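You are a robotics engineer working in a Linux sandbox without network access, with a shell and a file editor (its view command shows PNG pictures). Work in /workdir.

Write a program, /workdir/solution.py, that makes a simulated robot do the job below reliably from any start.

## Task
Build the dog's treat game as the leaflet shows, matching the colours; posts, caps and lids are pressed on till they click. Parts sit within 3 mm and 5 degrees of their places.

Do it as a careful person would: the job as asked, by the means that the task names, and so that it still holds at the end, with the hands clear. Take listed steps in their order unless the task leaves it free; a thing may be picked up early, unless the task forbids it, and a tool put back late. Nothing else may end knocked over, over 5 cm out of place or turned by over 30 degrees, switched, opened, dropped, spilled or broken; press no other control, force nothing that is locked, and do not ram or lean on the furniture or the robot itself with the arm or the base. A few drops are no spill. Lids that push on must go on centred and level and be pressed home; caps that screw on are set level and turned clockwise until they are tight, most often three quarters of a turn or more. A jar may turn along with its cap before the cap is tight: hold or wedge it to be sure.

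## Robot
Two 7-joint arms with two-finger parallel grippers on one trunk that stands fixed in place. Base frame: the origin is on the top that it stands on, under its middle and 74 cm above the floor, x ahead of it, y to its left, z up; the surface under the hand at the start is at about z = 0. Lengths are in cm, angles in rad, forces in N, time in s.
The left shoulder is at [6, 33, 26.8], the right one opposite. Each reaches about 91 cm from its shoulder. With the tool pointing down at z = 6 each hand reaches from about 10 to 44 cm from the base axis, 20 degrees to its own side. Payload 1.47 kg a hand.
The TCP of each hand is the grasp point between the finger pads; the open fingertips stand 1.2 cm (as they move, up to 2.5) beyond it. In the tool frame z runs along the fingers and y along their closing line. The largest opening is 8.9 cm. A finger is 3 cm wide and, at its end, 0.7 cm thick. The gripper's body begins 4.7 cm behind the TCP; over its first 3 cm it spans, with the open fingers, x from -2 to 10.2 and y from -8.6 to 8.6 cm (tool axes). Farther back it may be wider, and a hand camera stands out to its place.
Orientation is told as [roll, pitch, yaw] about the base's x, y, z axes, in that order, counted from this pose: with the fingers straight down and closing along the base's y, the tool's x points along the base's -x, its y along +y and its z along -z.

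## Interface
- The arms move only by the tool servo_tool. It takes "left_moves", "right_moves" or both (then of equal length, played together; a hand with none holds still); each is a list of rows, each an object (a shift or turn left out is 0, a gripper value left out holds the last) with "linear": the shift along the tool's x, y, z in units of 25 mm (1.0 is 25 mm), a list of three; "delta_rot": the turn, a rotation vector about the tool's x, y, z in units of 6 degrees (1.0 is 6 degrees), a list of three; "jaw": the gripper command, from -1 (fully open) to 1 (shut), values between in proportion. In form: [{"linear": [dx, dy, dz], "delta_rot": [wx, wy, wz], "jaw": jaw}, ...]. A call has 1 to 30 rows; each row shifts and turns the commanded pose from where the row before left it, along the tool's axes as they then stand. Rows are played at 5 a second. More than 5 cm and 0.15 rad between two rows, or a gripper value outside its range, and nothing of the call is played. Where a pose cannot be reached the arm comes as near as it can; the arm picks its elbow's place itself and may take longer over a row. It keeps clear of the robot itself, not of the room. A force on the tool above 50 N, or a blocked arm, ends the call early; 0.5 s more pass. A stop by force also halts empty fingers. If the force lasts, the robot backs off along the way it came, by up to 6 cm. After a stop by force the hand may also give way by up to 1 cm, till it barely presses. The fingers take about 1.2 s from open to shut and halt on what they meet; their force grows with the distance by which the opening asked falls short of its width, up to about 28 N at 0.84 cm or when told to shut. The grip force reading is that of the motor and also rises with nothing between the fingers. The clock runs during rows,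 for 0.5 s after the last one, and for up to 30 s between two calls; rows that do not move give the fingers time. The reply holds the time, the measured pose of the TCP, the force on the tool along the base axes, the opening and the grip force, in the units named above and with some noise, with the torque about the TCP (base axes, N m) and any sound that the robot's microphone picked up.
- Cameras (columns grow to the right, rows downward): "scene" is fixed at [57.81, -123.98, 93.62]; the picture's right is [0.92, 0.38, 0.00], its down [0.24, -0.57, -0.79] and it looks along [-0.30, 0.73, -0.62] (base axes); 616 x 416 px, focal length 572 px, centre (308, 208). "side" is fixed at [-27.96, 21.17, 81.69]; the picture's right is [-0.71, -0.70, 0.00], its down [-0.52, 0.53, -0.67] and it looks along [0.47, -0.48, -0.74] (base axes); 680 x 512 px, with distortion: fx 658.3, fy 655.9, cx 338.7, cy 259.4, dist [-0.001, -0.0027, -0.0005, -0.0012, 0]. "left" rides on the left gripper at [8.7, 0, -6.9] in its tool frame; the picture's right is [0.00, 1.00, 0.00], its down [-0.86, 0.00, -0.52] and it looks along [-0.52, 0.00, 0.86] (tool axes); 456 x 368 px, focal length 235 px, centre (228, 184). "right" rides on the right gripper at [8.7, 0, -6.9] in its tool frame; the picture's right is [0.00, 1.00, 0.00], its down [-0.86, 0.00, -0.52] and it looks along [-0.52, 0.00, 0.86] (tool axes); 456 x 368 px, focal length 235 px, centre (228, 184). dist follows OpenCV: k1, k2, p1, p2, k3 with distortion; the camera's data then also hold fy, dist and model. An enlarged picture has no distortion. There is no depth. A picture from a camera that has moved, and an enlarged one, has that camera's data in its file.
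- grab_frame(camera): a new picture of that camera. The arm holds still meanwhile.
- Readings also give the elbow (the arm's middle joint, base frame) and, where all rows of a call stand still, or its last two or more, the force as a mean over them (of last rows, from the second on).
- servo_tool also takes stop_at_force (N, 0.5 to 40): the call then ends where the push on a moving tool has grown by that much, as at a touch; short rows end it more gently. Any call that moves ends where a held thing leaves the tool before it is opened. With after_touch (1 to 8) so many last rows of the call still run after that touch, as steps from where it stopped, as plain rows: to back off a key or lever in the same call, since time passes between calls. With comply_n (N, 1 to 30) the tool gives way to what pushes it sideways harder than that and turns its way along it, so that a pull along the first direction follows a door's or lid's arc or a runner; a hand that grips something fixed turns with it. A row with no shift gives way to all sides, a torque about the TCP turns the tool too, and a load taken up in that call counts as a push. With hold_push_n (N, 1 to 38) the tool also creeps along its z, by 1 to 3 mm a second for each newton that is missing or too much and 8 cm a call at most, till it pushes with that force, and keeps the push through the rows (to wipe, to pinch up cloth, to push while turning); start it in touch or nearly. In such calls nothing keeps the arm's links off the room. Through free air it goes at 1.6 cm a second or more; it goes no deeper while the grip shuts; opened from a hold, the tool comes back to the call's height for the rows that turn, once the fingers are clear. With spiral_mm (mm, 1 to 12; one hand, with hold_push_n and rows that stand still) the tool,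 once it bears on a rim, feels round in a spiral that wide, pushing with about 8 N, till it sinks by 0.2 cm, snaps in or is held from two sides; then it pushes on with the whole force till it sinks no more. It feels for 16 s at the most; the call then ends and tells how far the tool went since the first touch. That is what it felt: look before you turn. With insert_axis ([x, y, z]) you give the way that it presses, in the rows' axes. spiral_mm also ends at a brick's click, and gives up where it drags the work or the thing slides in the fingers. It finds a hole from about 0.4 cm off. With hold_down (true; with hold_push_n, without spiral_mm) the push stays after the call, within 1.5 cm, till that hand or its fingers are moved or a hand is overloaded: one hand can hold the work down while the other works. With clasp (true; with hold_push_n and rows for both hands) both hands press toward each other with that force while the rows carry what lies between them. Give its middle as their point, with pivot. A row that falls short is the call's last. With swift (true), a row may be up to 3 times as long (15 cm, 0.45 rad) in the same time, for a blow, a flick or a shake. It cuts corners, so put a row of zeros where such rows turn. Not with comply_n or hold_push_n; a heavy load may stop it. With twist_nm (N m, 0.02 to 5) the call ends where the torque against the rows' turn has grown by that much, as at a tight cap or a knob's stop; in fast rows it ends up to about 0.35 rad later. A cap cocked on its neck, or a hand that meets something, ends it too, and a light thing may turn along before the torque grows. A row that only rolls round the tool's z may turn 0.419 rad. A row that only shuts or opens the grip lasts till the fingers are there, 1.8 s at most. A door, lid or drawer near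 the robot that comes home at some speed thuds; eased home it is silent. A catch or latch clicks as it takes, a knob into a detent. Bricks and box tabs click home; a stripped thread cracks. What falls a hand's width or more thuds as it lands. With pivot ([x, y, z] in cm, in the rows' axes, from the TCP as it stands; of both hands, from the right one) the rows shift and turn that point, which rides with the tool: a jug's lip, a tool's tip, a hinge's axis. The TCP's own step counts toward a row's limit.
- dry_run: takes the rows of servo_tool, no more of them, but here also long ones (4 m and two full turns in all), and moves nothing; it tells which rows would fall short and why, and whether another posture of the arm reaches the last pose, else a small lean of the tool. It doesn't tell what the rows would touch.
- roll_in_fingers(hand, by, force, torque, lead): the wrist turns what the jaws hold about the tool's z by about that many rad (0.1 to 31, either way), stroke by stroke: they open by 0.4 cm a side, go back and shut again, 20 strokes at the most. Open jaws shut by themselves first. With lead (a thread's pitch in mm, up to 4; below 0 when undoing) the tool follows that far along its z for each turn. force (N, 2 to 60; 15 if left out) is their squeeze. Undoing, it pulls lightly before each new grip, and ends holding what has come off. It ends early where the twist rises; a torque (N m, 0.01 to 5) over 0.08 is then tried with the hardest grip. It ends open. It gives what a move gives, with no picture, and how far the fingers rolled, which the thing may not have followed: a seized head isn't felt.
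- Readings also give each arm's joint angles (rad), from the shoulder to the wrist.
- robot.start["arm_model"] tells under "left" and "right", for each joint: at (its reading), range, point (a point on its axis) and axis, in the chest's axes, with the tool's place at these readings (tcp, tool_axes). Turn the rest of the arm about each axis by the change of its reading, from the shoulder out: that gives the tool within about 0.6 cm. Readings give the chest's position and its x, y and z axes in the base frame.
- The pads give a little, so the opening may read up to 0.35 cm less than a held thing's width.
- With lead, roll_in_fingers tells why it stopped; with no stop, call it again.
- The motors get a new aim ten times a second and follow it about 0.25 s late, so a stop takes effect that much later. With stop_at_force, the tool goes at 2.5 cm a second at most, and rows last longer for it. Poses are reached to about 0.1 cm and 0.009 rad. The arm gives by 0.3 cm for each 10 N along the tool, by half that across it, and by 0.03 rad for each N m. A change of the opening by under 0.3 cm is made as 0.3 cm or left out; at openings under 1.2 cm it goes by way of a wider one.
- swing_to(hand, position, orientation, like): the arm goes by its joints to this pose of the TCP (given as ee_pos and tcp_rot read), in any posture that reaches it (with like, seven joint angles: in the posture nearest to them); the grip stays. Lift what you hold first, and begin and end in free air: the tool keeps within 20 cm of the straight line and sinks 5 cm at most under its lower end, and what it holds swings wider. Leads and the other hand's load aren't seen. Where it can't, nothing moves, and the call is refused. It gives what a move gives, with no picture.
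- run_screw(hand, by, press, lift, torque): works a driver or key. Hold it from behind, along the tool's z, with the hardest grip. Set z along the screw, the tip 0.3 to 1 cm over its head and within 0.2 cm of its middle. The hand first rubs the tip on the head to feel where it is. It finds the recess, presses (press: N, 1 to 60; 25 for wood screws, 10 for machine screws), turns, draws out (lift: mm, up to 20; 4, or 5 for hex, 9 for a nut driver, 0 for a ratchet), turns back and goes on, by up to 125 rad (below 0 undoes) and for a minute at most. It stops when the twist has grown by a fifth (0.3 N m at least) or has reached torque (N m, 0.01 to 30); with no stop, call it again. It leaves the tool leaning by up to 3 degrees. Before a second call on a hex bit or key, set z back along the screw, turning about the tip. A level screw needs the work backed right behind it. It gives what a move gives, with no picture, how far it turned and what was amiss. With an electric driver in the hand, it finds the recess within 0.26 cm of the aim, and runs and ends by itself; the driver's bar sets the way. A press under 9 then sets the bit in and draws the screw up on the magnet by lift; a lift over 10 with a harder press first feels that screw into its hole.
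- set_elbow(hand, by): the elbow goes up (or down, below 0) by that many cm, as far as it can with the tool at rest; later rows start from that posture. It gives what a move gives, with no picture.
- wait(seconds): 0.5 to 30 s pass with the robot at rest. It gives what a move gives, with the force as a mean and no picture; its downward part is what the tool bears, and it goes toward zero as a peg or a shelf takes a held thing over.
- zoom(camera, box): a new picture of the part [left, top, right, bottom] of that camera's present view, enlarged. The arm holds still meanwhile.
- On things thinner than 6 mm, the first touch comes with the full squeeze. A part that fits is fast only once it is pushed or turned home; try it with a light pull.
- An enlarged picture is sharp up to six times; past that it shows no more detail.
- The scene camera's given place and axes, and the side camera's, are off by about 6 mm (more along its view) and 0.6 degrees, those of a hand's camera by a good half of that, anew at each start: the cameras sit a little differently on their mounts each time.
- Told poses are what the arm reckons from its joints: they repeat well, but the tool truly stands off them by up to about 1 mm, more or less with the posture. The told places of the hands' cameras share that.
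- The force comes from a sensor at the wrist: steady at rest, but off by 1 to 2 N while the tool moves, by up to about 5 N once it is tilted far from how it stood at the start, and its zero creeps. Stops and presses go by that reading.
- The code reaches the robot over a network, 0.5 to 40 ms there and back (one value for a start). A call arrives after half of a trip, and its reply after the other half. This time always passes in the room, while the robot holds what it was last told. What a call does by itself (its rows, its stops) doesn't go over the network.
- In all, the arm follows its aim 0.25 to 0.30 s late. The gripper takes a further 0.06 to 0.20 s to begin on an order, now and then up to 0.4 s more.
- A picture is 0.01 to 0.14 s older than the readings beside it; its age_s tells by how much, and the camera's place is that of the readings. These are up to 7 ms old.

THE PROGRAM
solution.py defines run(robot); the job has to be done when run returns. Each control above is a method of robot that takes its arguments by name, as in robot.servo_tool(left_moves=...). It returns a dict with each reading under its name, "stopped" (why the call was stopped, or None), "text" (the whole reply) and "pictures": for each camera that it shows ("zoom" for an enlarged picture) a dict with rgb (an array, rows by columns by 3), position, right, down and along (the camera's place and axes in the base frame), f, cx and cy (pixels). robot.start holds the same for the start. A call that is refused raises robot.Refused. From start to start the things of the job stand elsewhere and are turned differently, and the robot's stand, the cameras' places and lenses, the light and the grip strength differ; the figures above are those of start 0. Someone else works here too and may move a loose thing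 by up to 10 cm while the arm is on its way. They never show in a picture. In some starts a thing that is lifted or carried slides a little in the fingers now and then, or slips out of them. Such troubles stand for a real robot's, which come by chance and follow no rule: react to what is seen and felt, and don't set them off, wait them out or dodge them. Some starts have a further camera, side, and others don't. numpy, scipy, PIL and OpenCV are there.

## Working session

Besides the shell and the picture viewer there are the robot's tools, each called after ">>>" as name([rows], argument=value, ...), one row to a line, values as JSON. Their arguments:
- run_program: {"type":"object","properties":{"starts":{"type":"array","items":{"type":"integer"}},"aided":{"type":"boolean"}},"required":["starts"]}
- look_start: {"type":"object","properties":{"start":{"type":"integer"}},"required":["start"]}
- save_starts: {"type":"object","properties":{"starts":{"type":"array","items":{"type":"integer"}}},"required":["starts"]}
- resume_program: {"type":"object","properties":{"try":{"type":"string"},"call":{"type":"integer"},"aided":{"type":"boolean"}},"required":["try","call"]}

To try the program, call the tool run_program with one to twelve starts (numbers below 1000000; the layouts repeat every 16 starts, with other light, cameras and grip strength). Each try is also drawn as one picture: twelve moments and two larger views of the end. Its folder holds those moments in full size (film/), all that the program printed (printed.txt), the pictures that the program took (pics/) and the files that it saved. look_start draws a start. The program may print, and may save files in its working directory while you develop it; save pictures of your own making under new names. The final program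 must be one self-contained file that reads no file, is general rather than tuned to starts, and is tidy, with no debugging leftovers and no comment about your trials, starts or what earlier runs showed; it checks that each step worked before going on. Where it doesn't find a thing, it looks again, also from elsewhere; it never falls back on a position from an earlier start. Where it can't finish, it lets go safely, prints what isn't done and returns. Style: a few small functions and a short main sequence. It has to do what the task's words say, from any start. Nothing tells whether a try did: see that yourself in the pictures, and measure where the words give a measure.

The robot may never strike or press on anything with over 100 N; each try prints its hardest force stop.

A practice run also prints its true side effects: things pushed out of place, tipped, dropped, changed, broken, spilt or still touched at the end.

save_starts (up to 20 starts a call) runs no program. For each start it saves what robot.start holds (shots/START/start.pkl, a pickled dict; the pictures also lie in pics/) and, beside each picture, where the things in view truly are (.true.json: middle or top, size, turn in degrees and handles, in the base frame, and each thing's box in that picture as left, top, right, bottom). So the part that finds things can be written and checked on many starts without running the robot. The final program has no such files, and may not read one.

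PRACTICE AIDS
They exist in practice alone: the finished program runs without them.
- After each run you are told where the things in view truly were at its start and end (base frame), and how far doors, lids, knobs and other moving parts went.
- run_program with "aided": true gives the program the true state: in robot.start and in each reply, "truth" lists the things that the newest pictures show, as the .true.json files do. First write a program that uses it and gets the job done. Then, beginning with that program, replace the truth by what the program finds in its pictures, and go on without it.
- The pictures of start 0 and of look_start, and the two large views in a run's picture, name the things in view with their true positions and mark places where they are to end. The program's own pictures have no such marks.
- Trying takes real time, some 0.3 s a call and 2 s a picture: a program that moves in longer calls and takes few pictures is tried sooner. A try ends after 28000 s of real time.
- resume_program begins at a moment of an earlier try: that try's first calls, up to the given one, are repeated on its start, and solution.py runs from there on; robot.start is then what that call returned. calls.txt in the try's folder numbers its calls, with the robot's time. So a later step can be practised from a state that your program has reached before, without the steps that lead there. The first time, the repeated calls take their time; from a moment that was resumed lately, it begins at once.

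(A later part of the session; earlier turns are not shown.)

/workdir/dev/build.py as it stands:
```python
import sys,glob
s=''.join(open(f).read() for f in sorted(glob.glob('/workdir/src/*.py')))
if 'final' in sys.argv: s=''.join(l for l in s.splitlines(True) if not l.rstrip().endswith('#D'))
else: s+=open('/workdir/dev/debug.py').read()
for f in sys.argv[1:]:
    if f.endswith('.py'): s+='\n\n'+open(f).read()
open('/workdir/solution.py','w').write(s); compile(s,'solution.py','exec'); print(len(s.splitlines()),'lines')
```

```bash
cd /workdir && python3 dev/build.py final && cp solution.py dev/final_v7.py && cp -r src src_v7 && md5sum solution.py && awk 'length>120' solution.py | wc -l && (python3 -m pyflakes solution.py 2>&1 | head; grep -n "log(\|log_\|#D" solution.py | grep -v "np.log" | head) ; diff dev/final_v6.py solution.py
```

```text
1408 lines
fc8e1073a5b752bcd7c6503510b058d5  solution.py
0
python3.13: No module named pyflakes
271:# Typical values of log(red / green) and log(blue / green).
281a282,303
> TABLE_HUE = np.array([-0.2, 0.12])
> 
> 
> def hues_of(rgb):
>     logs = np.log(cv2.GaussianBlur(np.float32(rgb), (0, 0), 0.7) + 6)
>     return logs[..., ::2] - logs[..., 1:2]
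> 
> 
> def commonest_hue(rgb):
>     """Of the hues that the table could have under a colour cast, the one that the picture shows most."""
>     counts = np.histogramdd((hues_of(rgb) - TABLE_HUE).reshape(-1, 2), 61, [(-0.305, 0.305)] * 2)[0]
>     peak = np.unravel_index(cv2.GaussianBlur(counts, (0, 0), 2).argmax(), counts.shape)
>     return TABLE_HUE + (np.array(peak) - 30) / 100
> 
> 
> def colour_maps(rgb, table_hue):
>     """For each colour, 1 where it shows. The table, which has about that hue, tells the camera's colour cast."""
>     hues = hues_of(rgb)
>     table = norm(hues - table_hue, axis=2) < 0.13
>     a, b = np.moveaxis(hues + TABLE_HUE - (np.median(hues[table], 0) if table.mean() > 0.2 else table_hue), 2, 0)
>     nearest = np.argmin([np.min([np.hypot(a - p, b - q) for p, q in typical], 0) for typical in COLOURS.values()], 0)
>     return {name: np.float32(nearest == i) for i, name in enumerate(COLOURS)}
304,311c326
<         log = np.log(self.rgb + 6)
<         a, b = log[..., 0] - log[..., 1], log[..., 2] - log[..., 1]
<         table = np.hypot(a + 0.19, b - 0.12) < 0.13
<         if table.mean() > 0.2:      # the table's known hue takes out the camera's colour cast
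<             a, b = a - np.median(a[table]) - 0.2, b - np.median(b[table]) + 0.12
<         nearest = np.argmin([np.min([np.hypot(a - p, b - q) for p, q in typical], 0)
<                              for typical in COLOURS.values()], 0)
<         self.maps = {name: np.float32(nearest == i) for i, name in enumerate(COLOURS)}
---
>         self.maps = colour_maps(picture['rgb'], np.median(arm.table_hues, 0) if arm else TABLE_HUE)
564a580
>         self.table_hues = [TABLE_HUE] * 2   # as expected, and then as each picture of its camera has shown it
613c629,631
<         return View(self.robot.grab_frame(camera=self.side)['pictures'][self.side], self)
---
>         picture = self.robot.grab_frame(camera=self.side)['pictures'][self.side]
>         self.table_hues.append(commonest_hue(picture['rgb']))
>         return View(picture, self)
```

>>> run_program(starts=[5001,5002,5003,5004,5005,5006,5007,5008,5009,5010,5011,5012])

```text
start 5001: the program ran to its end; ended at 962 s after 656 calls; force stops 0; side effects: none; picture: runs/041_start5001/film.png
truly, at the start (base frame, cm): treat game board middle [30.5, -23.7, 1.4], turned -65.0 degrees; green cup middle [35.3, -45.9, 2.3], turned 59.0 degrees; green cup middle [42.6, -54.3, 2.3], turned 79.0 degrees; green cup middle [40.4, -64.8, 2.3], turned 73.0 degrees; treat tube middle [20.0, -48.1, 5.0], turned -56.0 degrees; treat tube middle [21.4, -62.2, 5.0], turned -77.0 degrees; red post middle [9.9, 0.2, 6.0], turned -96.0 degrees; red post cap middle [19.6, 15.5, 1.0], turned -74.0 degrees; yellow post middle [11.4, 5.4, 6.0], turned -101.0 degrees; yellow post cap middle [22.1, 9.0, 1.0], turned -86.0 degrees; blue post middle [11.4, -11.7, 6.0], turned -68.0 degrees; blue post cap middle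 [15.6, -2.6, 1.0], turned -88.0 degrees; orange lid middle [37.4, -0.5, 0.8], turned 92.0 degrees; orange lid middle [46.2, 1.2, 0.8], turned 76.0 degrees; leaflet middle [62.1, -24.0, 13.3], turned -90.0 degrees
truly, at the end (base frame, cm): treat game board middle [30.4, -23.7, 1.4], turned -65.0 degrees; green cup middle [30.4, -34.3, 4.2], turned -53.0 degrees; green cup middle [22.3, -16.8, 4.2], turned -84.0 degrees; green cup middle [26.4, -25.5, 4.2], turned -18.0 degrees; treat tube middle [36.0, -26.5, 9.1], turned -65.0 degrees; treat tube middle [32.1, -17.8, 9.1], turned 115.0 degrees; red post middle [30.0, -13.3, 6.9], turned -66.0 degrees; red post cap middle [30.0, -13.3, 12.7], turned -66.0 degrees; yellow post middle [34.0, -22.0, 6.9], turned 115.0 degrees; yellow post cap middle [34.0, -22.1, 12.8], turned 115.0 degrees; blue post middle [38.0, -30.8, 6.9], turned 115.0 degrees; blue post cap middle [38.0, -30.8, 12.7], turned 115.0 degrees; orange lid middle [32.1, -17.8, 13.8], turned 151.0 degrees; orange lid middle [36.0, -26.5, 13.8], turned -25.0 degrees
yellow cap: it slipped out of the fingers
green cup: it is not where it was
The game is built.

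start 5002: the program ran to its end; ended at 923 s after 632 calls; force stops 0; side effects: none; picture: runs/041_start5002/film.png
truly, at the start (base frame, cm): treat game board middle [23.8, -23.0, 1.4], turned -81.0 degrees; green cup middle [29.3, -43.3, 2.3], turned 101.0 degrees; green cup middle [35.5, -56.5, 2.3], turned 71.0 degrees; green cup middle [30.6, -66.9, 2.3], turned 81.0 degrees; treat tube middle [18.5, -46.7, 5.0], turned -70.0 degrees; treat tube middle [21.8, -64.2, 5.0], turned -118.0 degrees; red post middle [17.4, 15.8, 6.0], turned -114.0 degrees; red post cap middle [15.7, 6.2, 1.0], turned -51.0 degrees; yellow post middle [8.7, 2.8, 6.0], turned -57.0 degrees; yellow post cap middle [24.3, 4.5, 1.0], turned -85.0 degrees; blue post middle [12.5, -3.2, 6.0], turned -115.0 degrees; blue post cap middle [20.0, -1.6, 1.0], turned -84.0 degrees; orange lid middle [43.5, -0.8, 0.8], turned 98.0 degrees; orange lid middle [26.4, 14.3, 0.8], turned 107.0 degrees; leaflet middle [62.0, -23.5, 13.3], turned -98.0 degrees
truly, at the end (base frame, cm): treat game board middle [23.6, -22.9, 1.4], turned -80.0 degrees; green cup middle [21.1, -33.1, 4.2], turned 125.0 degrees; green cup middle [17.6, -14.2, 4.2], turned -77.0 degrees; green cup middle [19.4, -23.6, 4.2], turned 76.0 degrees; treat tube middle [28.4, -27.1, 9.1], turned 100.0 degrees; treat tube middle [26.8, -17.6, 9.1], turned 100.0 degrees; red post middle [25.9, -12.8, 6.9], turned -80.0 degrees; red post cap middle [25.9, -12.8, 12.7], turned 9.0 degrees; yellow post middle [27.6, -22.2, 6.9], turned -80.0 degrees; yellow post cap middle [27.6, -22.2, 12.7], turned -80.0 degrees; blue post middle [29.2, -31.7, 6.9], turned 100.0 degrees; blue post cap middle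 [29.2, -31.7, 12.7], turned 100.0 degrees; orange lid middle [26.8, -17.6, 13.8], turned 171.0 degrees; orange lid middle [28.4, -27.1, 13.8], turned 138.0 degrees
red cap: it is not where it was
green cup: it slipped out of the fingers
The game is built.

start 5003: the program ran to its end; ended at 866 s after 595 calls; force stops 0; side effects: none; picture: runs/041_start5003/film.png
truly, at the start (base frame, cm): treat game board middle [34.3, -27.8, 1.4], turned -108.0 degrees; green cup middle [34.6, -50.6, 2.3], turned 75.0 degrees; green cup middle [41.5, -59.5, 2.3], turned 76.0 degrees; green cup middle [32.6, -66.1, 2.3], turned 120.0 degrees; treat tube middle [15.4, -53.4, 5.0], turned -89.0 degrees; treat tube middle [24.2, -56.1, 5.0], turned -108.0 degrees; red post middle [16.9, 5.4, 6.0], turned -124.0 degrees; red post cap middle [27.2, 9.2, 1.0], turned -119.0 degrees; yellow post middle [12.2, -1.4, 6.0], turned -55.0 degrees; yellow post cap middle [34.5, 2.4, 1.0], turned -99.0 degrees; blue post middle [24.5, -4.9, 6.0], turned -54.0 degrees; blue post cap middle [31.9, -5.1, 1.0], turned -71.0 degrees; orange lid middle [42.9, -5.5, 0.8], turned 79.0 degrees; orange lid middle [52.2, 4.2, 0.8], turned 125.0 degrees; leaflet middle [62.4, -28.8, 13.3], turned -96.0 degrees
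truly, at the end (base frame, cm): treat game board middle [34.4, -27.5, 1.4], turned -108.0 degrees; green cup middle [30.3, -26.2, 4.2], turned -121.0 degrees; green cup middle [33.1, -17.0, 4.2], turned -137.0 degrees; green cup middle [27.3, -35.4, 4.2], turned -52.0 degrees; treat tube middle [36.8, -33.2, 9.1], turned 72.0 degrees; treat tube middle [39.6, -24.3, 9.1], turned 72.0 degrees; red post middle [41.1, -19.6, 6.9], turned -108.0 degrees; red post cap middle [41.1, -19.6, 12.8], turned -108.0 degrees; yellow post middle [38.2, -28.8, 6.9], turned -108.0 degrees; yellow post cap middle [38.1, -28.8, 12.8], turned -108.0 degrees; blue post middle [35.3, -37.9, 6.9], turned -108.0 degrees; blue post cap middle [35.3, -37.9, 12.7], turned -18.0 degrees; orange lid middle [39.6, -24.3, 13.8], turned 117.0 degrees; orange lid middle [36.8, -33.2, 13.8], turned 163.0 degrees
green cup: it slipped out of the fingers
The game is built.

start 5004: the program ran to its end; ended at 1083 s after 710 calls; force stops 0; side effects: none; picture: runs/041_start5004/film.png
truly, at the start (base frame, cm): treat game board middle [24.1, -23.1, 1.4], turned -79.0 degrees; green cup middle [30.7, -44.8, 2.3], turned 97.0 degrees; green cup middle [31.8, -56.4, 2.3], turned 90.0 degrees; green cup middle [42.1, -64.8, 2.3], turned 105.0 degrees; treat tube middle [21.9, -48.2, 5.0], turned -98.0 degrees; treat tube middle [13.6, -63.8, 5.0], turned -114.0 degrees; red post middle [10.1, 0.3, 6.0], turned -111.0 degrees; red post cap middle [24.1, 13.2, 1.0], turned -93.0 degrees; yellow post middle [17.0, 8.7, 6.0], turned -114.0 degrees; yellow post cap middle [29.3, 3.3, 1.0], turned -63.0 degrees; blue post middle [17.6, -0.8, 6.0], turned -77.0 degrees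; blue post cap middle [39.2, -9.8, 1.0], turned -109.0 degrees; orange lid middle [47.8, -3.0, 0.8], turned 78.0 degrees; orange lid middle [37.2, 14.5, 0.8], turned 83.0 degrees; leaflet middle [56.5, -37.3, 13.3], turned -107.0 degrees
truly, at the end (base frame, cm): treat game board middle [24.2, -23.0, 1.4], turned -79.0 degrees; green cup middle [19.9, -23.7, 4.2], turned -61.0 degrees; green cup middle [18.0, -14.3, 4.2], turned -74.0 degrees; green cup middle [21.8, -33.2, 4.2], turned -106.0 degrees; treat tube middle [27.2, -17.5, 9.1], turned 101.0 degrees; treat tube middle [29.0, -26.9, 9.1], turned 101.0 degrees; red post middle [26.2, -12.8, 6.9], turned -79.0 degrees; red post cap middle [26.2, -12.8, 12.7], turned -79.0 degrees; yellow post middle [28.1, -22.2, 6.9], turned -79.0 degrees; yellow post cap middle [28.1, -22.2, 12.7], turned 11.0 degrees; blue post middle [30.0, -31.6, 6.9], turned 101.0 degrees; blue post cap middle [30.0, -31.6, 12.7], turned 101.0 degrees; orange lid middle [27.2, -17.5, 13.8], turned 149.0 degrees; orange lid middle [29.0, -26.9, 13.8], turned -66.0 degrees
orange lid: it slipped out of the fingers
green cup: it slipped out of the fingers
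The game is built.

start 5005: the program ran to its end; ended at 785 s after 540 calls; force stops 0; side effects: none; picture: runs/041_start5005/film.png
truly, at the start (base frame, cm): treat game board middle [25.8, -22.1, 1.4], turned -92.0 degrees; green cup middle [36.1, -43.4, 2.3], turned 86.0 degrees; green cup middle [31.0, -56.7, 2.3], turned 86.0 degrees; green cup middle [30.9, -68.8, 2.3], turned 93.0 degrees; treat tube middle [19.6, -45.2, 5.0], turned -87.0 degrees; treat tube middle [22.0, -57.2, 5.0], turned -82.0 degrees; red post middle [8.4, 6.3, 6.0], turned -56.0 degrees; red post cap middle [17.0, 7.8, 1.0], turned -98.0 degrees; yellow post middle [9.1, -7.3, 6.0], turned -124.0 degrees; yellow post cap middle [20.1, -3.2, 1.0], turned -94.0 degrees; blue post middle [8.5, -15.0, 6.0], turned -67.0 degrees; blue post cap middle [29.9, 1.0, 1.0], turned -88.0 degrees; orange lid middle [41.3, 2.3, 0.8], turned 72.0 degrees; orange lid middle [40.3, 10.6, 0.8], turned 64.0 degrees; leaflet middle [55.0, -24.7, 13.3], turned -81.0 degrees
truly, at the end (base frame, cm): treat game board middle [25.8, -22.0, 1.4], turned -92.0 degrees; green cup middle [21.2, -31.3, 4.2], turned 148.0 degrees; green cup middle [21.5, -21.7, 4.2], turned -106.0 degrees; green cup middle [21.8, -12.2, 4.2], turned -60.0 degrees; treat tube middle [30.0, -17.2, 9.1], turned 88.0 degrees; treat tube middle [29.8, -27.1, 9.1], turned 88.0 degrees; red post middle [30.1, -12.5, 6.9], turned -92.0 degrees; red post cap middle [30.1, -12.5, 12.7], turned -92.0 degrees; yellow post middle [29.8, -22.1, 6.9], turned 89.0 degrees; yellow post cap middle [29.8, -22.1, 12.7], turned -92.0 degrees; blue post middle [29.6, -31.7, 6.9], turned -91.0 degrees; blue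 post cap middle [29.6, -31.7, 12.7], turned -92.0 degrees; orange lid middle [30.0, -17.2, 13.8], turned 100.0 degrees; orange lid middle [29.7, -27.1, 13.8], turned 87.0 degrees
The game is built.

start 5006: the program ran to its end; ended at 901 s after 660 calls; force stops 0; side effects: none; picture: runs/041_start5006/film.png
truly, at the start (base frame, cm): treat game board middle [24.0, -26.5, 1.4], turned -92.0 degrees; green cup middle [38.2, -35.4, 2.3], turned 62.0 degrees; green cup middle [39.3, -44.3, 2.3], turned 94.0 degrees; green cup middle [33.6, -66.2, 2.3], turned 117.0 degrees; treat tube middle [16.8, -48.6, 5.0], turned -58.0 degrees; treat tube middle [14.1, -62.6, 5.0], turned -85.0 degrees; red post middle [12.4, 9.9, 6.0], turned -83.0 degrees; red post cap middle [21.5, 11.0, 1.0], turned -113.0 degrees; yellow post middle [9.3, -6.2, 6.0], turned -61.0 degrees; yellow post cap middle [41.3, -6.8, 1.0], turned -77.0 degrees; blue post middle [15.0, -7.2, 6.0], turned -61.0 degrees; blue post cap middle [22.6, -6.9, 1.0], turned -103.0 degrees; orange lid middle [37.5, 3.0, 0.8], turned 98.0 degrees; orange lid middle [46.2, 9.8, 0.8], turned 105.0 degrees; leaflet middle [59.2, -32.8, 13.3], turned -83.0 degrees
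truly, at the end (base frame, cm): treat game board middle [24.2, -26.6, 1.4], turned -92.0 degrees; green cup middle [20.2, -16.8, 4.2], turned -164.0 degrees; green cup middle [19.9, -26.6, 4.2], turned 17.0 degrees; green cup middle [19.6, -35.9, 4.2], turned -100.0 degrees; treat tube middle [28.5, -21.8, 9.1], turned 88.0 degrees; treat tube middle [28.0, -31.6, 9.1], turned 88.0 degrees; red post middle [28.6, -17.2, 6.9], turned -93.0 degrees; red post cap middle [28.6, -17.2, 12.7], turned -3.0 degrees; yellow post middle [28.2, -26.8, 6.9], turned -93.0 degrees; yellow post cap middle [28.2, -26.8, 12.7], turned -3.0 degrees; blue post middle [27.8, -36.4, 6.9], turned 88.0 degrees; blue post cap middle [27.8, -36.4, 12.8], turned 88.0 degrees; orange lid middle [28.5, -21.8, 13.8], turned 122.0 degrees; orange lid middle [28.0, -31.6, 13.8], turned 133.0 degrees
red cap: it is not where it was
The game is built.

start 5007: the program ran to its end; ended at 802 s after 558 calls; force stops 0; side effects: none; picture: runs/041_start5007/film.png
truly, at the start (base frame, cm): treat game board middle [29.7, -25.7, 1.4], turned -78.0 degrees; green cup middle [32.1, -47.4, 2.3], turned 110.0 degrees; green cup middle [31.2, -55.3, 2.3], turned 81.0 degrees; green cup middle [32.8, -65.3, 2.3], turned 114.0 degrees; treat tube middle [20.0, -50.1, 5.0], turned -108.0 degrees; treat tube middle [8.4, -62.7, 5.0], turned -126.0 degrees; red post middle [18.8, 14.9, 6.0], turned -56.0 degrees; red post cap middle [16.2, 4.5, 1.0], turned -98.0 degrees; yellow post middle [14.0, -8.1, 6.0], turned -114.0 degrees; yellow post cap middle [27.0, 7.1, 1.0], turned -86.0 degrees; blue post middle [22.3, -5.2, 6.0], turned -111.0 degrees; blue post cap middle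 [26.6, 0.8, 1.0], turned -86.0 degrees; orange lid middle [43.2, -2.0, 0.8], turned 79.0 degrees; orange lid middle [33.2, 11.1, 0.8], turned 91.0 degrees; leaflet middle [54.2, -29.4, 13.3], turned -95.0 degrees
truly, at the end (base frame, cm): treat game board middle [29.8, -25.7, 1.4], turned -78.0 degrees; green cup middle [27.7, -36.0, 4.2], turned 18.0 degrees; green cup middle [23.5, -17.2, 4.2], turned -88.0 degrees; green cup middle [25.6, -26.6, 4.2], turned -34.0 degrees; treat tube middle [32.7, -20.2, 9.1], turned 102.0 degrees; treat tube middle [34.7, -29.4, 9.1], turned -78.0 degrees; red post middle [31.6, -15.5, 6.9], turned -78.0 degrees; red post cap middle [31.6, -15.5, 12.7], turned -78.0 degrees; yellow post middle [33.7, -24.9, 6.9], turned -78.0 degrees; yellow post cap middle [33.7, -24.9, 12.7], turned -78.0 degrees; blue post middle [35.7, -34.2, 6.9], turned 102.0 degrees; blue post cap middle [35.7, -34.2, 12.7], turned 102.0 degrees; orange lid middle [32.7, -20.2, 13.8], turned 149.0 degrees; orange lid middle [34.7, -29.4, 13.8], turned -45.0 degrees
The game is built.

start 5008: the program ran to its end; ended at 845 s after 559 calls; force stops 0; side effects: none; picture: runs/041_start5008/film.png
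truly, at the start (base frame, cm): treat game board middle [27.2, -27.0, 1.4], turned -91.0 degrees; green cup middle [33.1, -47.0, 2.3], turned 82.0 degrees; green cup middle [32.3, -54.8, 2.3], turned 71.0 degrees; green cup middle [23.0, -58.8, 2.3], turned 129.0 degrees; treat tube middle [22.1, -48.7, 5.0], turned -74.0 degrees; treat tube middle [8.7, -62.0, 5.0], turned -79.0 degrees; red post middle [11.9, 0.7, 6.0], turned -62.0 degrees; red post cap middle [26.6, 15.2, 1.0], turned -108.0 degrees; yellow post middle [22.6, 8.8, 6.0], turned -110.0 degrees; yellow post cap middle [21.0, 0.0, 1.0], turned -88.0 degrees; blue post middle [15.1, -4.7, 6.0], turned -101.0 degrees; blue post cap middle [40.0, -9.6, 1.0], turned -117.0 degrees; orange lid middle [30.3, -7.6, 0.8], turned 99.0 degrees; orange lid middle [45.2, -0.3, 0.8], turned 118.0 degrees; leaflet middle [61.7, -22.0, 13.3], turned -88.0 degrees
truly, at the end (base frame, cm): treat game board middle [27.2, -27.0, 1.4], turned -90.0 degrees; green cup middle [22.9, -17.3, 4.2], turned -136.0 degrees; green cup middle [22.7, -36.6, 4.2], turned 162.0 degrees; green cup middle [22.8, -26.9, 4.2], turned -43.0 degrees; treat tube middle [31.3, -22.3, 9.1], turned 90.0 degrees; treat tube middle [31.2, -31.9, 9.1], turned 90.0 degrees; red post middle [31.2, -17.4, 6.9], turned -91.0 degrees; red post cap middle [31.2, -17.4, 12.7], turned -91.0 degrees; yellow post middle [31.2, -27.0, 6.9], turned -91.0 degrees; yellow post cap middle [31.2, -27.0, 12.7], turned -91.0 degrees; blue post middle [31.1, -36.6, 6.9], turned -90.0 degrees; blue post cap middle [31.1, -36.6, 12.7], turned 89.0 degrees; orange lid middle [31.2, -31.9, 13.8], turned 101.0 degrees; orange lid middle [31.2, -22.3, 13.8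], turned 168.0 degrees
the kit: the right hand fell short of its aim
The game is built.

start 5009: the program ran to its end; ended at 797 s after 554 calls; force stops 0; side effects: none; picture: runs/041_start5009/film.png
truly, at the start (base frame, cm): treat game board middle [30.5, -23.7, 1.4], turned -73.0 degrees; green cup middle [28.2, -47.1, 2.3], turned 91.0 degrees; green cup middle [41.0, -48.0, 2.3], turned 95.0 degrees; green cup middle [41.3, -65.7, 2.3], turned 118.0 degrees; treat tube middle [15.3, -50.3, 5.0], turned -53.0 degrees; treat tube middle [15.8, -61.8, 5.0], turned -63.0 degrees; red post middle [9.2, 11.3, 6.0], turned -66.0 degrees; red post cap middle [25.6, 14.7, 1.0], turned -115.0 degrees; yellow post middle [22.2, 8.5, 6.0], turned -125.0 degrees; yellow post cap middle [29.5, 4.0, 1.0], turned -86.0 degrees; blue post middle [22.5, 2.6, 6.0], turned -61.0 degrees; blue post cap middle [28.0, -3.0, 1.0], turned -90.0 degrees; orange lid middle [43.2, -1.9, 0.8], turned 94.0 degrees; orange lid middle [32.9, 12.1, 0.8], turned 86.0 degrees; leaflet middle [56.4, -38.9, 13.3], turned -91.0 degrees
truly, at the end (base frame, cm): treat game board middle [30.3, -23.3, 1.4], turned -73.0 degrees; green cup middle [29.0, -33.8, 4.2], turned -27.0 degrees; green cup middle [23.3, -15.4, 4.2], turned -42.0 degrees; green cup middle [26.1, -24.5, 4.2], turned -41.0 degrees; treat tube middle [35.6, -26.5, 9.1], turned -73.0 degrees; treat tube middle [32.8, -17.7, 9.1], turned 107.0 degrees; red post middle [31.3, -12.9, 6.9], turned -73.0 degrees; red post cap middle [31.3, -12.9, 12.7], turned -163.0 degrees; yellow post middle [34.1, -22.1, 6.9], turned -73.0 degrees; yellow post cap middle [34.1, -22.1, 12.7], turned -73.0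 degrees; blue post middle [37.0, -31.3, 6.9], turned 107.0 degrees; blue post cap middle [37.0, -31.3, 12.7], turned 108.0 degrees; orange lid middle [32.8, -17.7, 13.8], turned 174.0 degrees; orange lid middle [35.5, -26.5, 13.8], turned -41.0 degrees
The game is built.

start 5010: the program ran to its end; ended at 1965 s after 1505 calls; force stops 0; side effects: none; picture: runs/041_start5010/film.png
truly, at the start (base frame, cm): treat game board middle [27.7, -22.5, 1.4], turned -83.0 degrees; green cup middle [22.8, -48.1, 2.3], turned 89.0 degrees; green cup middle [40.2, -56.3, 2.3], turned 123.0 degrees; green cup middle [34.4, -65.0, 2.3], turned 92.0 degrees; treat tube middle [14.2, -46.1, 5.0], turned -98.0 degrees; treat tube middle [17.2, -61.5, 5.0], turned -114.0 degrees; red post middle [8.6, 5.0, 6.0], turned -65.0 degrees; red post cap middle [26.1, 14.6, 1.0], turned -114.0 degrees; yellow post middle [12.9, -5.1, 6.0], turned -69.0 degrees; yellow post cap middle [25.6, 7.9, 1.0], turned -66.0 degrees; blue post middle [9.9, -11.3, 6.0], turned -129.0 degrees; blue post cap middle [18.9, -0.9, 1.0], turned -62.0 degrees; orange lid middle [30.9, -1.8, 0.8], turned 94.0 degrees; orange lid middle [35.7, 13.8, 0.8], turned 70.0 degrees; leaflet middle [56.6, -22.7, 13.3], turned -97.0 degrees
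truly, at the end (base frame, cm): treat game board middle [27.8, -22.5, 1.4], turned -83.0 degrees; green cup middle [22.8, -48.1, 2.3], turned 89.0 degrees; green cup middle [40.2, -56.3, 2.3], turned 123.0 degrees; green cup middle [34.4, -65.0, 2.3], turned 92.0 degrees; treat tube middle [14.2, -46.1, 5.0], turned -98.0 degrees; treat tube middle [17.2, -61.5, 5.0], turned -114.0 degrees; red post middle [30.6, -12.5, 6.9], turned 97.0 degrees; red post cap middle [26.1, 14.6, 1.0], turned -114.0 degrees; yellow post middle [5.5, 3.6, 1.5], turned 102.0 degrees; yellow post cap middle [25.6, 7.9, 1.0], turned -66.0 degrees; blue post middle [3.6, -16.1, 1.5], turned 42.0 degrees; blue post cap middle [18.9, -0.9, 1.0], turned -62.0 degrees; orange lid middle [30.9, -1.8, 0.8], turned 94.0 degrees; orange lid middle [35.7, 13.8, 0.8], turned 70.0 degrees
red post: it slipped out of the fingers
red post: no hand can move it
red post: the fingers closed to 0.0 cm
red post: no hand can move it
red post: no hand can move it
red post: the fingers closed to 0.0 cm
red post: no hand can move it
yellow post: it is not where it was
yellow post: no hand can move it
yellow post: no hand can move it
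yellow post: no hand can move it
yellow post: no hand can move it
yellow post: no hand can move it
yellow post: no hand can move it
yellow post: no hand can move it
Not done: yellow post, blue post, tube, tube, red cap, yellow cap, blue cap, orange lid, orange lid, green cup, green cup, green cup

start 5011: the program ran to its end; ended at 1034 s after 709 calls; force stops 0; side effects: none; picture: runs/041_start5011/film.png
truly, at the start (base frame, cm): treat game board middle [45.2, -0.8, 1.4], turned -178.0 degrees; green cup middle [22.8, -10.5, 2.3], turned 19.0 degrees; green cup middle [20.9, -0.6, 2.3], turned 19.0 degrees; green cup middle [5.1, 9.0, 2.3], turned -20.0 degrees; treat tube middle [22.2, 13.1, 5.0], turned 158.0 degrees; treat tube middle [12.1, 20.8, 5.0], turned 178.0 degrees; red post middle [69.6, 23.4, 6.0], turned -176.0 degrees; red post cap middle [71.7, 12.4, 1.0], turned -146.0 degrees; yellow post middle [79.2, 10.2, 6.0], turned 150.0 degrees; yellow post cap middle [79.0, 3.6, 1.0], turned 159.0 degrees; blue post middle [61.4, 17.6, 6.0], turned 154.0 degrees; blue post cap middle [65.3, 5.8, 1.0], turned 179.0 degrees; orange lid middle [69.0, -0.8, 0.8], turned -6.0 degrees; orange lid middle [79.7, -6.1, 0.8], turned -12.0 degrees; leaflet middle [55.3, -25.9, 13.3], turned -167.0 degrees
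truly, at the end (base frame, cm): treat game board middle [45.2, -0.9, 1.4], turned -178.0 degrees; green cup middle [35.4, 3.2, 4.2], turned 73.0 degrees; green cup middle [54.7, 3.8, 4.2], turned 9.0 degrees; green cup middle [44.9, 3.4, 4.2], turned 4.0 degrees; treat tube middle [50.1, -4.8, 9.1], turned -178.0 degrees; treat tube middle [40.5, -5.1, 9.1], turned 2.0 degrees; red post middle [55.0, -4.6, 6.9], turned -178.0 degrees; red post cap middle [55.0, -4.6, 12.7], turned -178.0 degrees; yellow post middle [45.4, -4.9, 6.9], turned -178.0 degrees; yellow post cap middle [45.4, -4.9, 12.7], turned -178.0 degrees; blue post middle [35.8, -5.3, 6.9], turned -178.0 degrees; blue post cap middle [35.8, -5.3, 12.7], turned -178.0 degrees; orange lid middle [40.5, -5.1, 13.8], turned -44.0 degrees; orange lid middle [50.1, -4.8, 13.8], turned -22.0 degrees
tube: it is not where it was
tube: it is not where it was
The game is built.

start 5012: the program ran to its end; ended at 878 s after 593 calls; force stops 0; side effects: none; picture: runs/041_start5012/film.png
truly, at the start (base frame, cm): treat game board middle [25.8, -26.7, 1.4], turned -81.0 degrees; green cup middle [37.3, -48.9, 2.3], turned 88.0 degrees; green cup middle [29.9, -55.5, 2.3], turned 114.0 degrees; green cup middle [24.7, -64.4, 2.3], turned 61.0 degrees; treat tube middle [17.4, -49.6, 5.0], turned -98.0 degrees; treat tube middle [14.2, -62.4, 5.0], turned -99.0 degrees; red post middle [12.4, 8.0, 6.0], turned -100.0 degrees; red post cap middle [17.8, 0.6, 1.0], turned -62.0 degrees; yellow post middle [10.2, -5.2, 6.0], turned -94.0 degrees; yellow post cap middle [16.3, -6.3, 1.0], turned -71.0 degrees; blue post middle [10.3, -10.4, 6.0], turned -86.0 degrees; blue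 post cap middle [34.3, -6.1, 1.0], turned -54.0 degrees; orange lid middle [27.3, 5.4, 0.8], turned 71.0 degrees; orange lid middle [39.3, 1.0, 0.8], turned 81.0 degrees; leaflet middle [57.6, -24.0, 13.3], turned -82.0 degrees
truly, at the end (base frame, cm): treat game board middle [25.8, -26.3, 1.4], turned -81.0 degrees; green cup middle [19.9, -17.4, 4.2], turned -74.0 degrees; green cup middle [23.1, -36.5, 4.2], turned 147.0 degrees; green cup middle [21.7, -26.9, 4.2], turned -118.0 degrees; treat tube middle [30.6, -30.2, 9.1], turned -81.0 degrees; treat tube middle [29.0, -20.8, 9.1], turned 100.0 degrees; red post middle [28.2, -16.2, 6.9], turned -81.0 degrees; red post cap middle [28.2, -16.2, 12.7], turned -80.0 degrees; yellow post middle [29.8, -25.7, 6.9], turned -81.0 degrees; yellow post cap middle [29.8, -25.7, 12.7], turned -81.0 degrees; blue post middle [31.3, -35.1, 6.9], turned 99.0 degrees; blue post cap middle [31.3, -35.1, 12.7], turned -171.0 degrees; orange lid middle [29.0, -20.8, 13.8], turned 117.0 degrees; orange lid middle [30.5, -30.2, 13.8], turned -63.0 degrees
green cup: it is not where it was
The game is built.
```

View /workdir/runs/041_start5010/film.png

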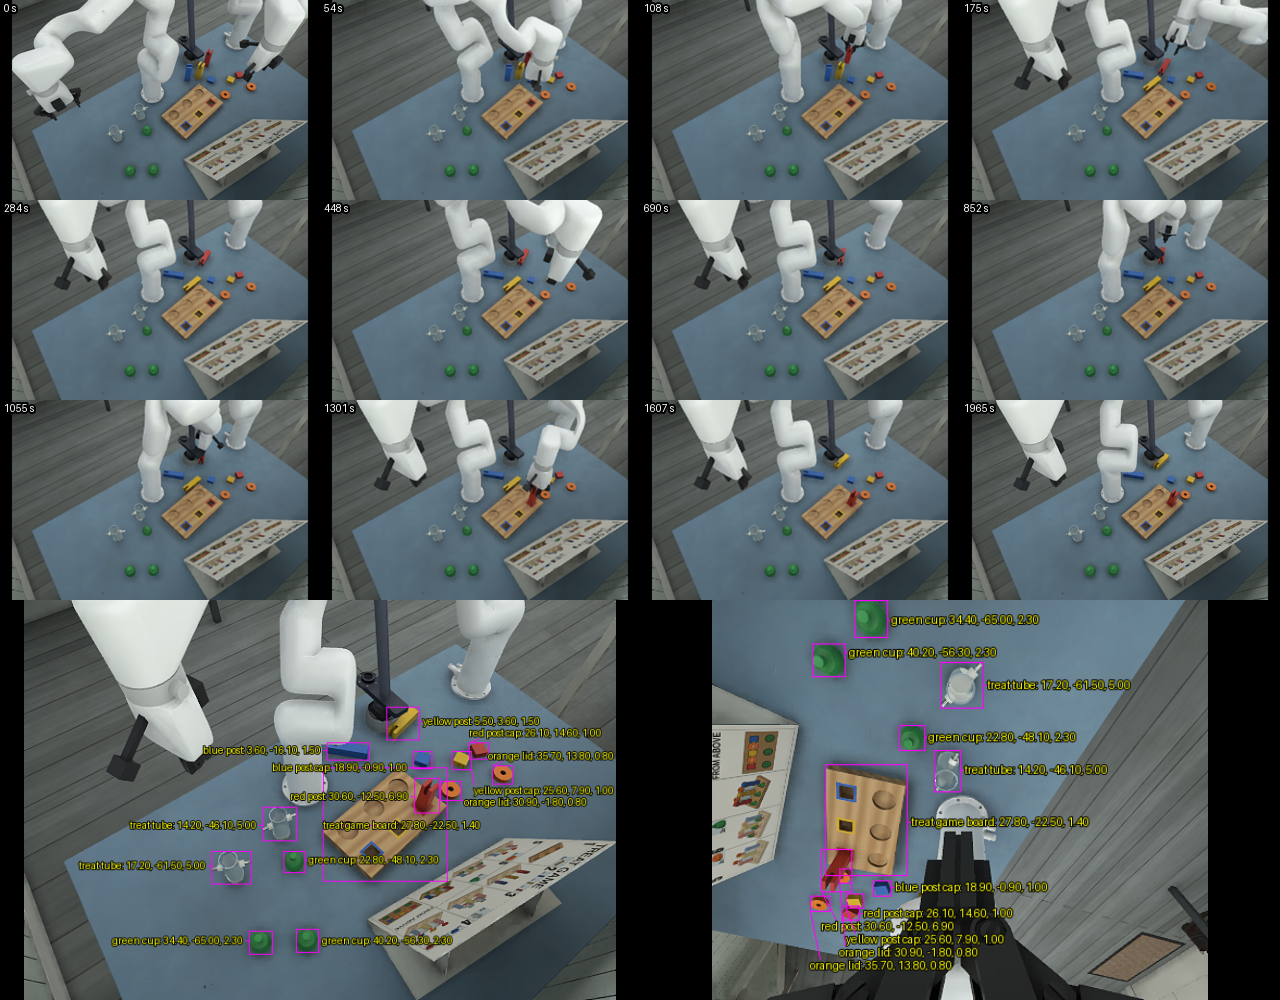

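```bash
cd /workdir && cat > dev/story.py <<'EOF'
import sys
L=[l.split() for l in open(sys.argv[1]+'/calls.txt')]
s='';t0=0
for l in L[int(sys.argv[2]):int(sys.argv[3])]:
    t=float(l[1]); k=l[3]
    c={'servo_tool':'%.1f'%(t-t0),'wait':'w','grab_frame':'G%s'%l[0],'zoom':'Z','dry_run':'\n[%s]D'%l[0],'set_elbow':'E'}.get(k,k)
    s+=c+' '; t0=t
print(s)
EOF
python3 dev/story.py runs/041_start5010 45 520
```

```text
G46 Z E 2.6 w G51 Z 
[53]D 1.5 1.4 4.2 w G58 Z 
[60]D 0.7 0.8 2.5 w G65 2.6 1.3 1.8 E 1.2 w 1.0 0.7 E 0.8 0.9 4.2 w G79 4.5 w G82 5.3 w G85 Z E 4.2 w G90 Z 
[92]D 1.5 3.7 w G96 Z 
[98]D 
[99]D 
[100]D 
[101]D 
[102]D 
[103]D 
[104]D 
[105]D E 2.4 6.5 1.4 
[110]D 1.8 7.5 w G114 Z 
[116]D 
[117]D 
[118]D 
[119]D E 3.2 4.1 
[123]D 
[124]D 
[125]D 
[126]D 
[127]D 
[128]D 
[129]D 
[130]D 
[131]D 
[132]D 
[133]D 1.6 E 4.9 4.2 4.5 w 1.2 1.9 E 0.8 1.1 4.5 w G147 E 2.6 w G151 3.8 w G154 Z 4.2 w G158 Z 
[160]D 
[161]D 
[162]D 
[163]D 
[164]D 
[165]D 
[166]D 1.5 E 5.3 w G171 Z 
[173]D 
[174]D 
[175]D 
[176]D 
[177]D 
[178]D 
[179]D 
[180]D 
[181]D 
[182]D 
[183]D 
[184]D 
[185]D 
[186]D E 2.4 4.1 
[190]D 
[191]D 
[192]D 
[193]D 
[194]D 
[195]D 
[196]D 
[197]D 
[198]D 
[199]D 
[200]D 
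[201]D 
[202]D 
[203]D 
[204]D 
[205]D 
[206]D 
[207]D 
[208]D 
[209]D 
[210]D 
[211]D 
[212]D 
[213]D 
[214]D 
[215]D 
[216]D 
[217]D 
[218]D 
[219]D 
[220]D 
[221]D 
[222]D 
[223]D w 1.1 E 1.7 5.6 w G230 2.8 w G233 3.9 w G236 Z 4.2 w G240 Z 
[242]D 0.8 6.6 0.7 4.2 1.7 w 1.1 2.0 E 0.8 0.9 4.2 w G256 E 2.6 w G260 3.5 w G263 Z 4.3 w G267 Z 
[269]D 
[270]D 
[271]D 1.5 6.6 2.3 w G276 Z 
[278]D 0.7 1.2 2.5 w G283 2.5 1.8 w 1.1 1.6 E 0.8 1.0 5.7 w G294 E 2.6 w G298 3.6 w G301 Z 4.2 w G305 Z 
[307]D 1.6 6.6 w G311 Z 
[313]D 
[314]D 
[315]D 
[316]D 
[317]D 
[318]D 
[319]D 
[320]D 
[321]D 
[322]D 2.8 4.2 
[325]D 
[326]D 
[327]D 
[328]D 
[329]D 
[330]D 
[331]D 
[332]D 
[333]D 
[334]D 
[335]D 
[336]D 
[337]D 
[338]D 
[339]D 
[340]D 
[341]D 
[342]D 
[343]D 
[344]D 
[345]D 
[346]D 
[347]D 
[348]D 
[349]D 
[350]D 
[351]D 
[352]D 
[353]D 
[354]D 
[355]D 
[356]D 
[357]D 
[358]D 
[359]D 
[360]D w 1.2 E 1.8 4.5 w G367 E 4.2 w G371 E 4.2 w G375 Z 4.2 w G379 Z 
[381]D 
[382]D 
[383]D 0.8 3.7 4.1 2.8 w 1.1 2.0 E 0.8 E 1.0 4.1 w G397 4.3 w G400 5.4 w G403 Z 4.3 w G407 Z 
[409]D 
[410]D 2.0 6.6 
[413]D 
[414]D 
[415]D 
[416]D 
[417]D 
[418]D 
[419]D 
[420]D 
[421]D 
[422]D 
[423]D 
[424]D 
[425]D 
[426]D 
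[427]D 
[428]D 
[429]D 
[430]D 
[431]D 
[432]D 
[433]D 
[434]D 
[435]D 
[436]D 
[437]D 
[438]D 
[439]D 
[440]D 
[441]D 0.7 E 6.6 2.7 4.4 3.3 w 1.2 2.1 swing_to E 0.7 4.2 w G456 4.3 w G459 5.3 w G462 Z E 4.2 w G467 Z 
[469]D 
[470]D 
[471]D 
[472]D 1.6 6.6 
[475]D 
[476]D 
[477]D 
[478]D 
[479]D 
[480]D 
[481]D 
[482]D 
[483]D 
[484]D 
[485]D 
[486]D 
[487]D 
[488]D 
[489]D 
[490]D 
[491]D 
[492]D 
[493]D 
[494]D 
[495]D 
[496]D 
[497]D 
[498]D 
[499]D 
[500]D 
[501]D 
[502]D 
[503]D 
[504]D 
[505]D 
[506]D 
[507]D 
[508]D 
[509]D 
[510]D 
[511]D 
[512]D 
[513]D 
[514]D 
[515]D 
[516]D 
[517]D 1.5 E 6.6 
```

```bash
cd /workdir && cat > dev/pics.py <<'EOF'
import sys,glob,cv2,numpy as np
d=sys.argv[1]; ims=[]
for n in sys.argv[3:]:
    f=sorted(glob.glob(f'{d}/pics/{int(n)+1:03d}_*.png')+glob.glob(f'{d}/pics/{int(n):03d}_*.png'))[0]
    im=cv2.resize(cv2.imread(f),(456,368)); cv2.putText(im,f.split('/')[-1],(5,15),0,0.5,(0,255,255),1); ims.append(im)
c=int(sys.argv[2]); M=np.zeros((368*((len(ims)+c-1)//c),456*c,3),np.uint8)
for k,i in enumerate(ims): M[k//c*368:k//c*368+368,k%c*456:k%c*456+456]=i
cv2.imwrite('/workdir/dev/a.png',M)
EOF
python3 dev/pics.py runs/041_start5010 3 58 65 82 85 96 114 151 171 233
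```

```text
Traceback (most recent call last):
  File "/workdir/dev/pics.py", line 4, in <module>
    f=sorted(glob.glob(f'{d}/pics/{int(n)+1:03d}_*.png')+glob.glob(f'{d}/pics/{int(n):03d}_*.png'))[0]
      ~~~~~~~~~~~~~~~~~~~~~~~~~~~~~~~~~~~~~~~~~~~~~~~~~~~~~~~~~~~~~~~~~~~~~~~~~~~~~~~~~~~~~~~~~~~~~^^^
IndexError: list index out of range
```

View /workdir/dev/a.png

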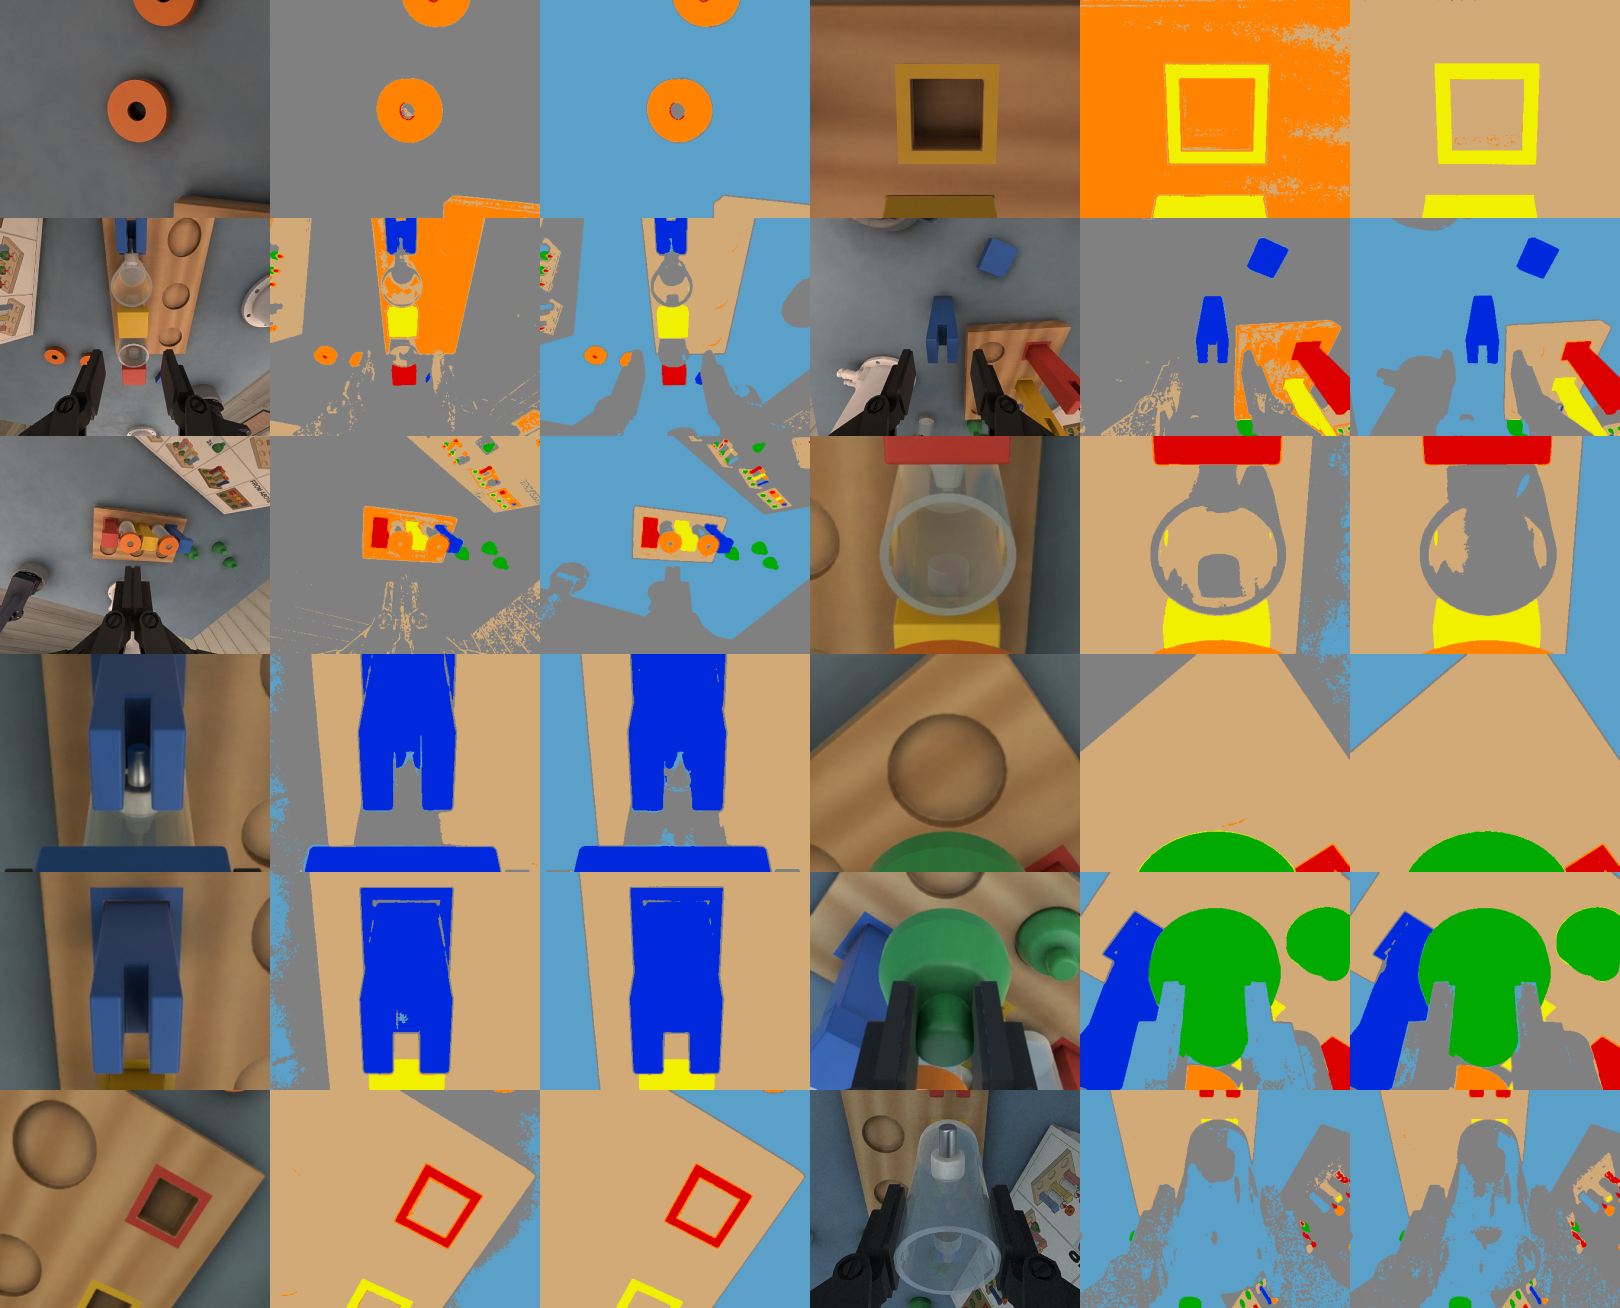

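```bash
cd /workdir && ls runs/041_start5010/pics/*.png | sed 's/.*\///; s/.png//' | head -60 | tr '\n' ' '; sed -i "s|    f=sorted(glob.*|    f=min(glob.glob(f'{d}/pics/*[tm].png'),key=lambda f:abs(int(f.split('/')[-1].split('_')[0])-int(n)-0.9))|" dev/pics.py; python3 dev/pics.py runs/041_start5010 3 58 65 82 85 96 114 151 171 233
```

```text
000_left 000_right 000_scene 000_side 012_left 019_right 020_scene 021_side 026_right 030_right 035_right 040_right 041_zoom 046_right 047_zoom 051_right 052_zoom 056_right 057_zoom 062_right 063_zoom 071_right 072_zoom 079_right 096_right 1003_left 1004_zoom 1007_left 1008_zoom 100_right 1011_left 1012_zoom 1017_left 1018_zoom 1024_left 1031_left 1032_zoom 1033_zoom 103_right 1047_left 1048_zoom 104_zoom 1056_left 1066_left 1069_left 1072_left 1073_zoom 1076_left 1077_zoom 1092_left 1095_left 1098_left 1099_zoom 109_right 1102_left 1103_zoom 110_zoom 1119_left 1122_left 1126_left 
```

```bash
cd /workdir && ls runs/041_start5010/pics/*.png | sed 's/.*\///; s/.png//' | sort -n | head -70 | tr '\n' ' '; python3 dev/pics.py runs/041_start5010 3 70 78 99 102 108 116 135 168 190
```

```text
000_left 000_right 000_scene 000_side 012_left 019_right 020_scene 021_side 026_right 030_right 035_right 040_right 041_zoom 046_right 047_zoom 051_right 052_zoom 056_right 057_zoom 062_right 063_zoom 071_right 072_zoom 079_right 096_right 100_right 103_right 104_zoom 109_right 110_zoom 116_right 117_zoom 137_left 138_zoom 174_left 178_left 181_left 182_zoom 186_left 187_zoom 200_left 201_zoom 261_left 264_left 268_left 269_zoom 272_left 273_zoom 289_left 294_left 297_left 298_zoom 301_left 302_zoom 311_left 312_zoom 318_left 330_left 334_left 337_left 338_zoom 342_left 343_zoom 348_left 349_zoom 405_right 410_right 414_right 415_zoom 418_right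 
```

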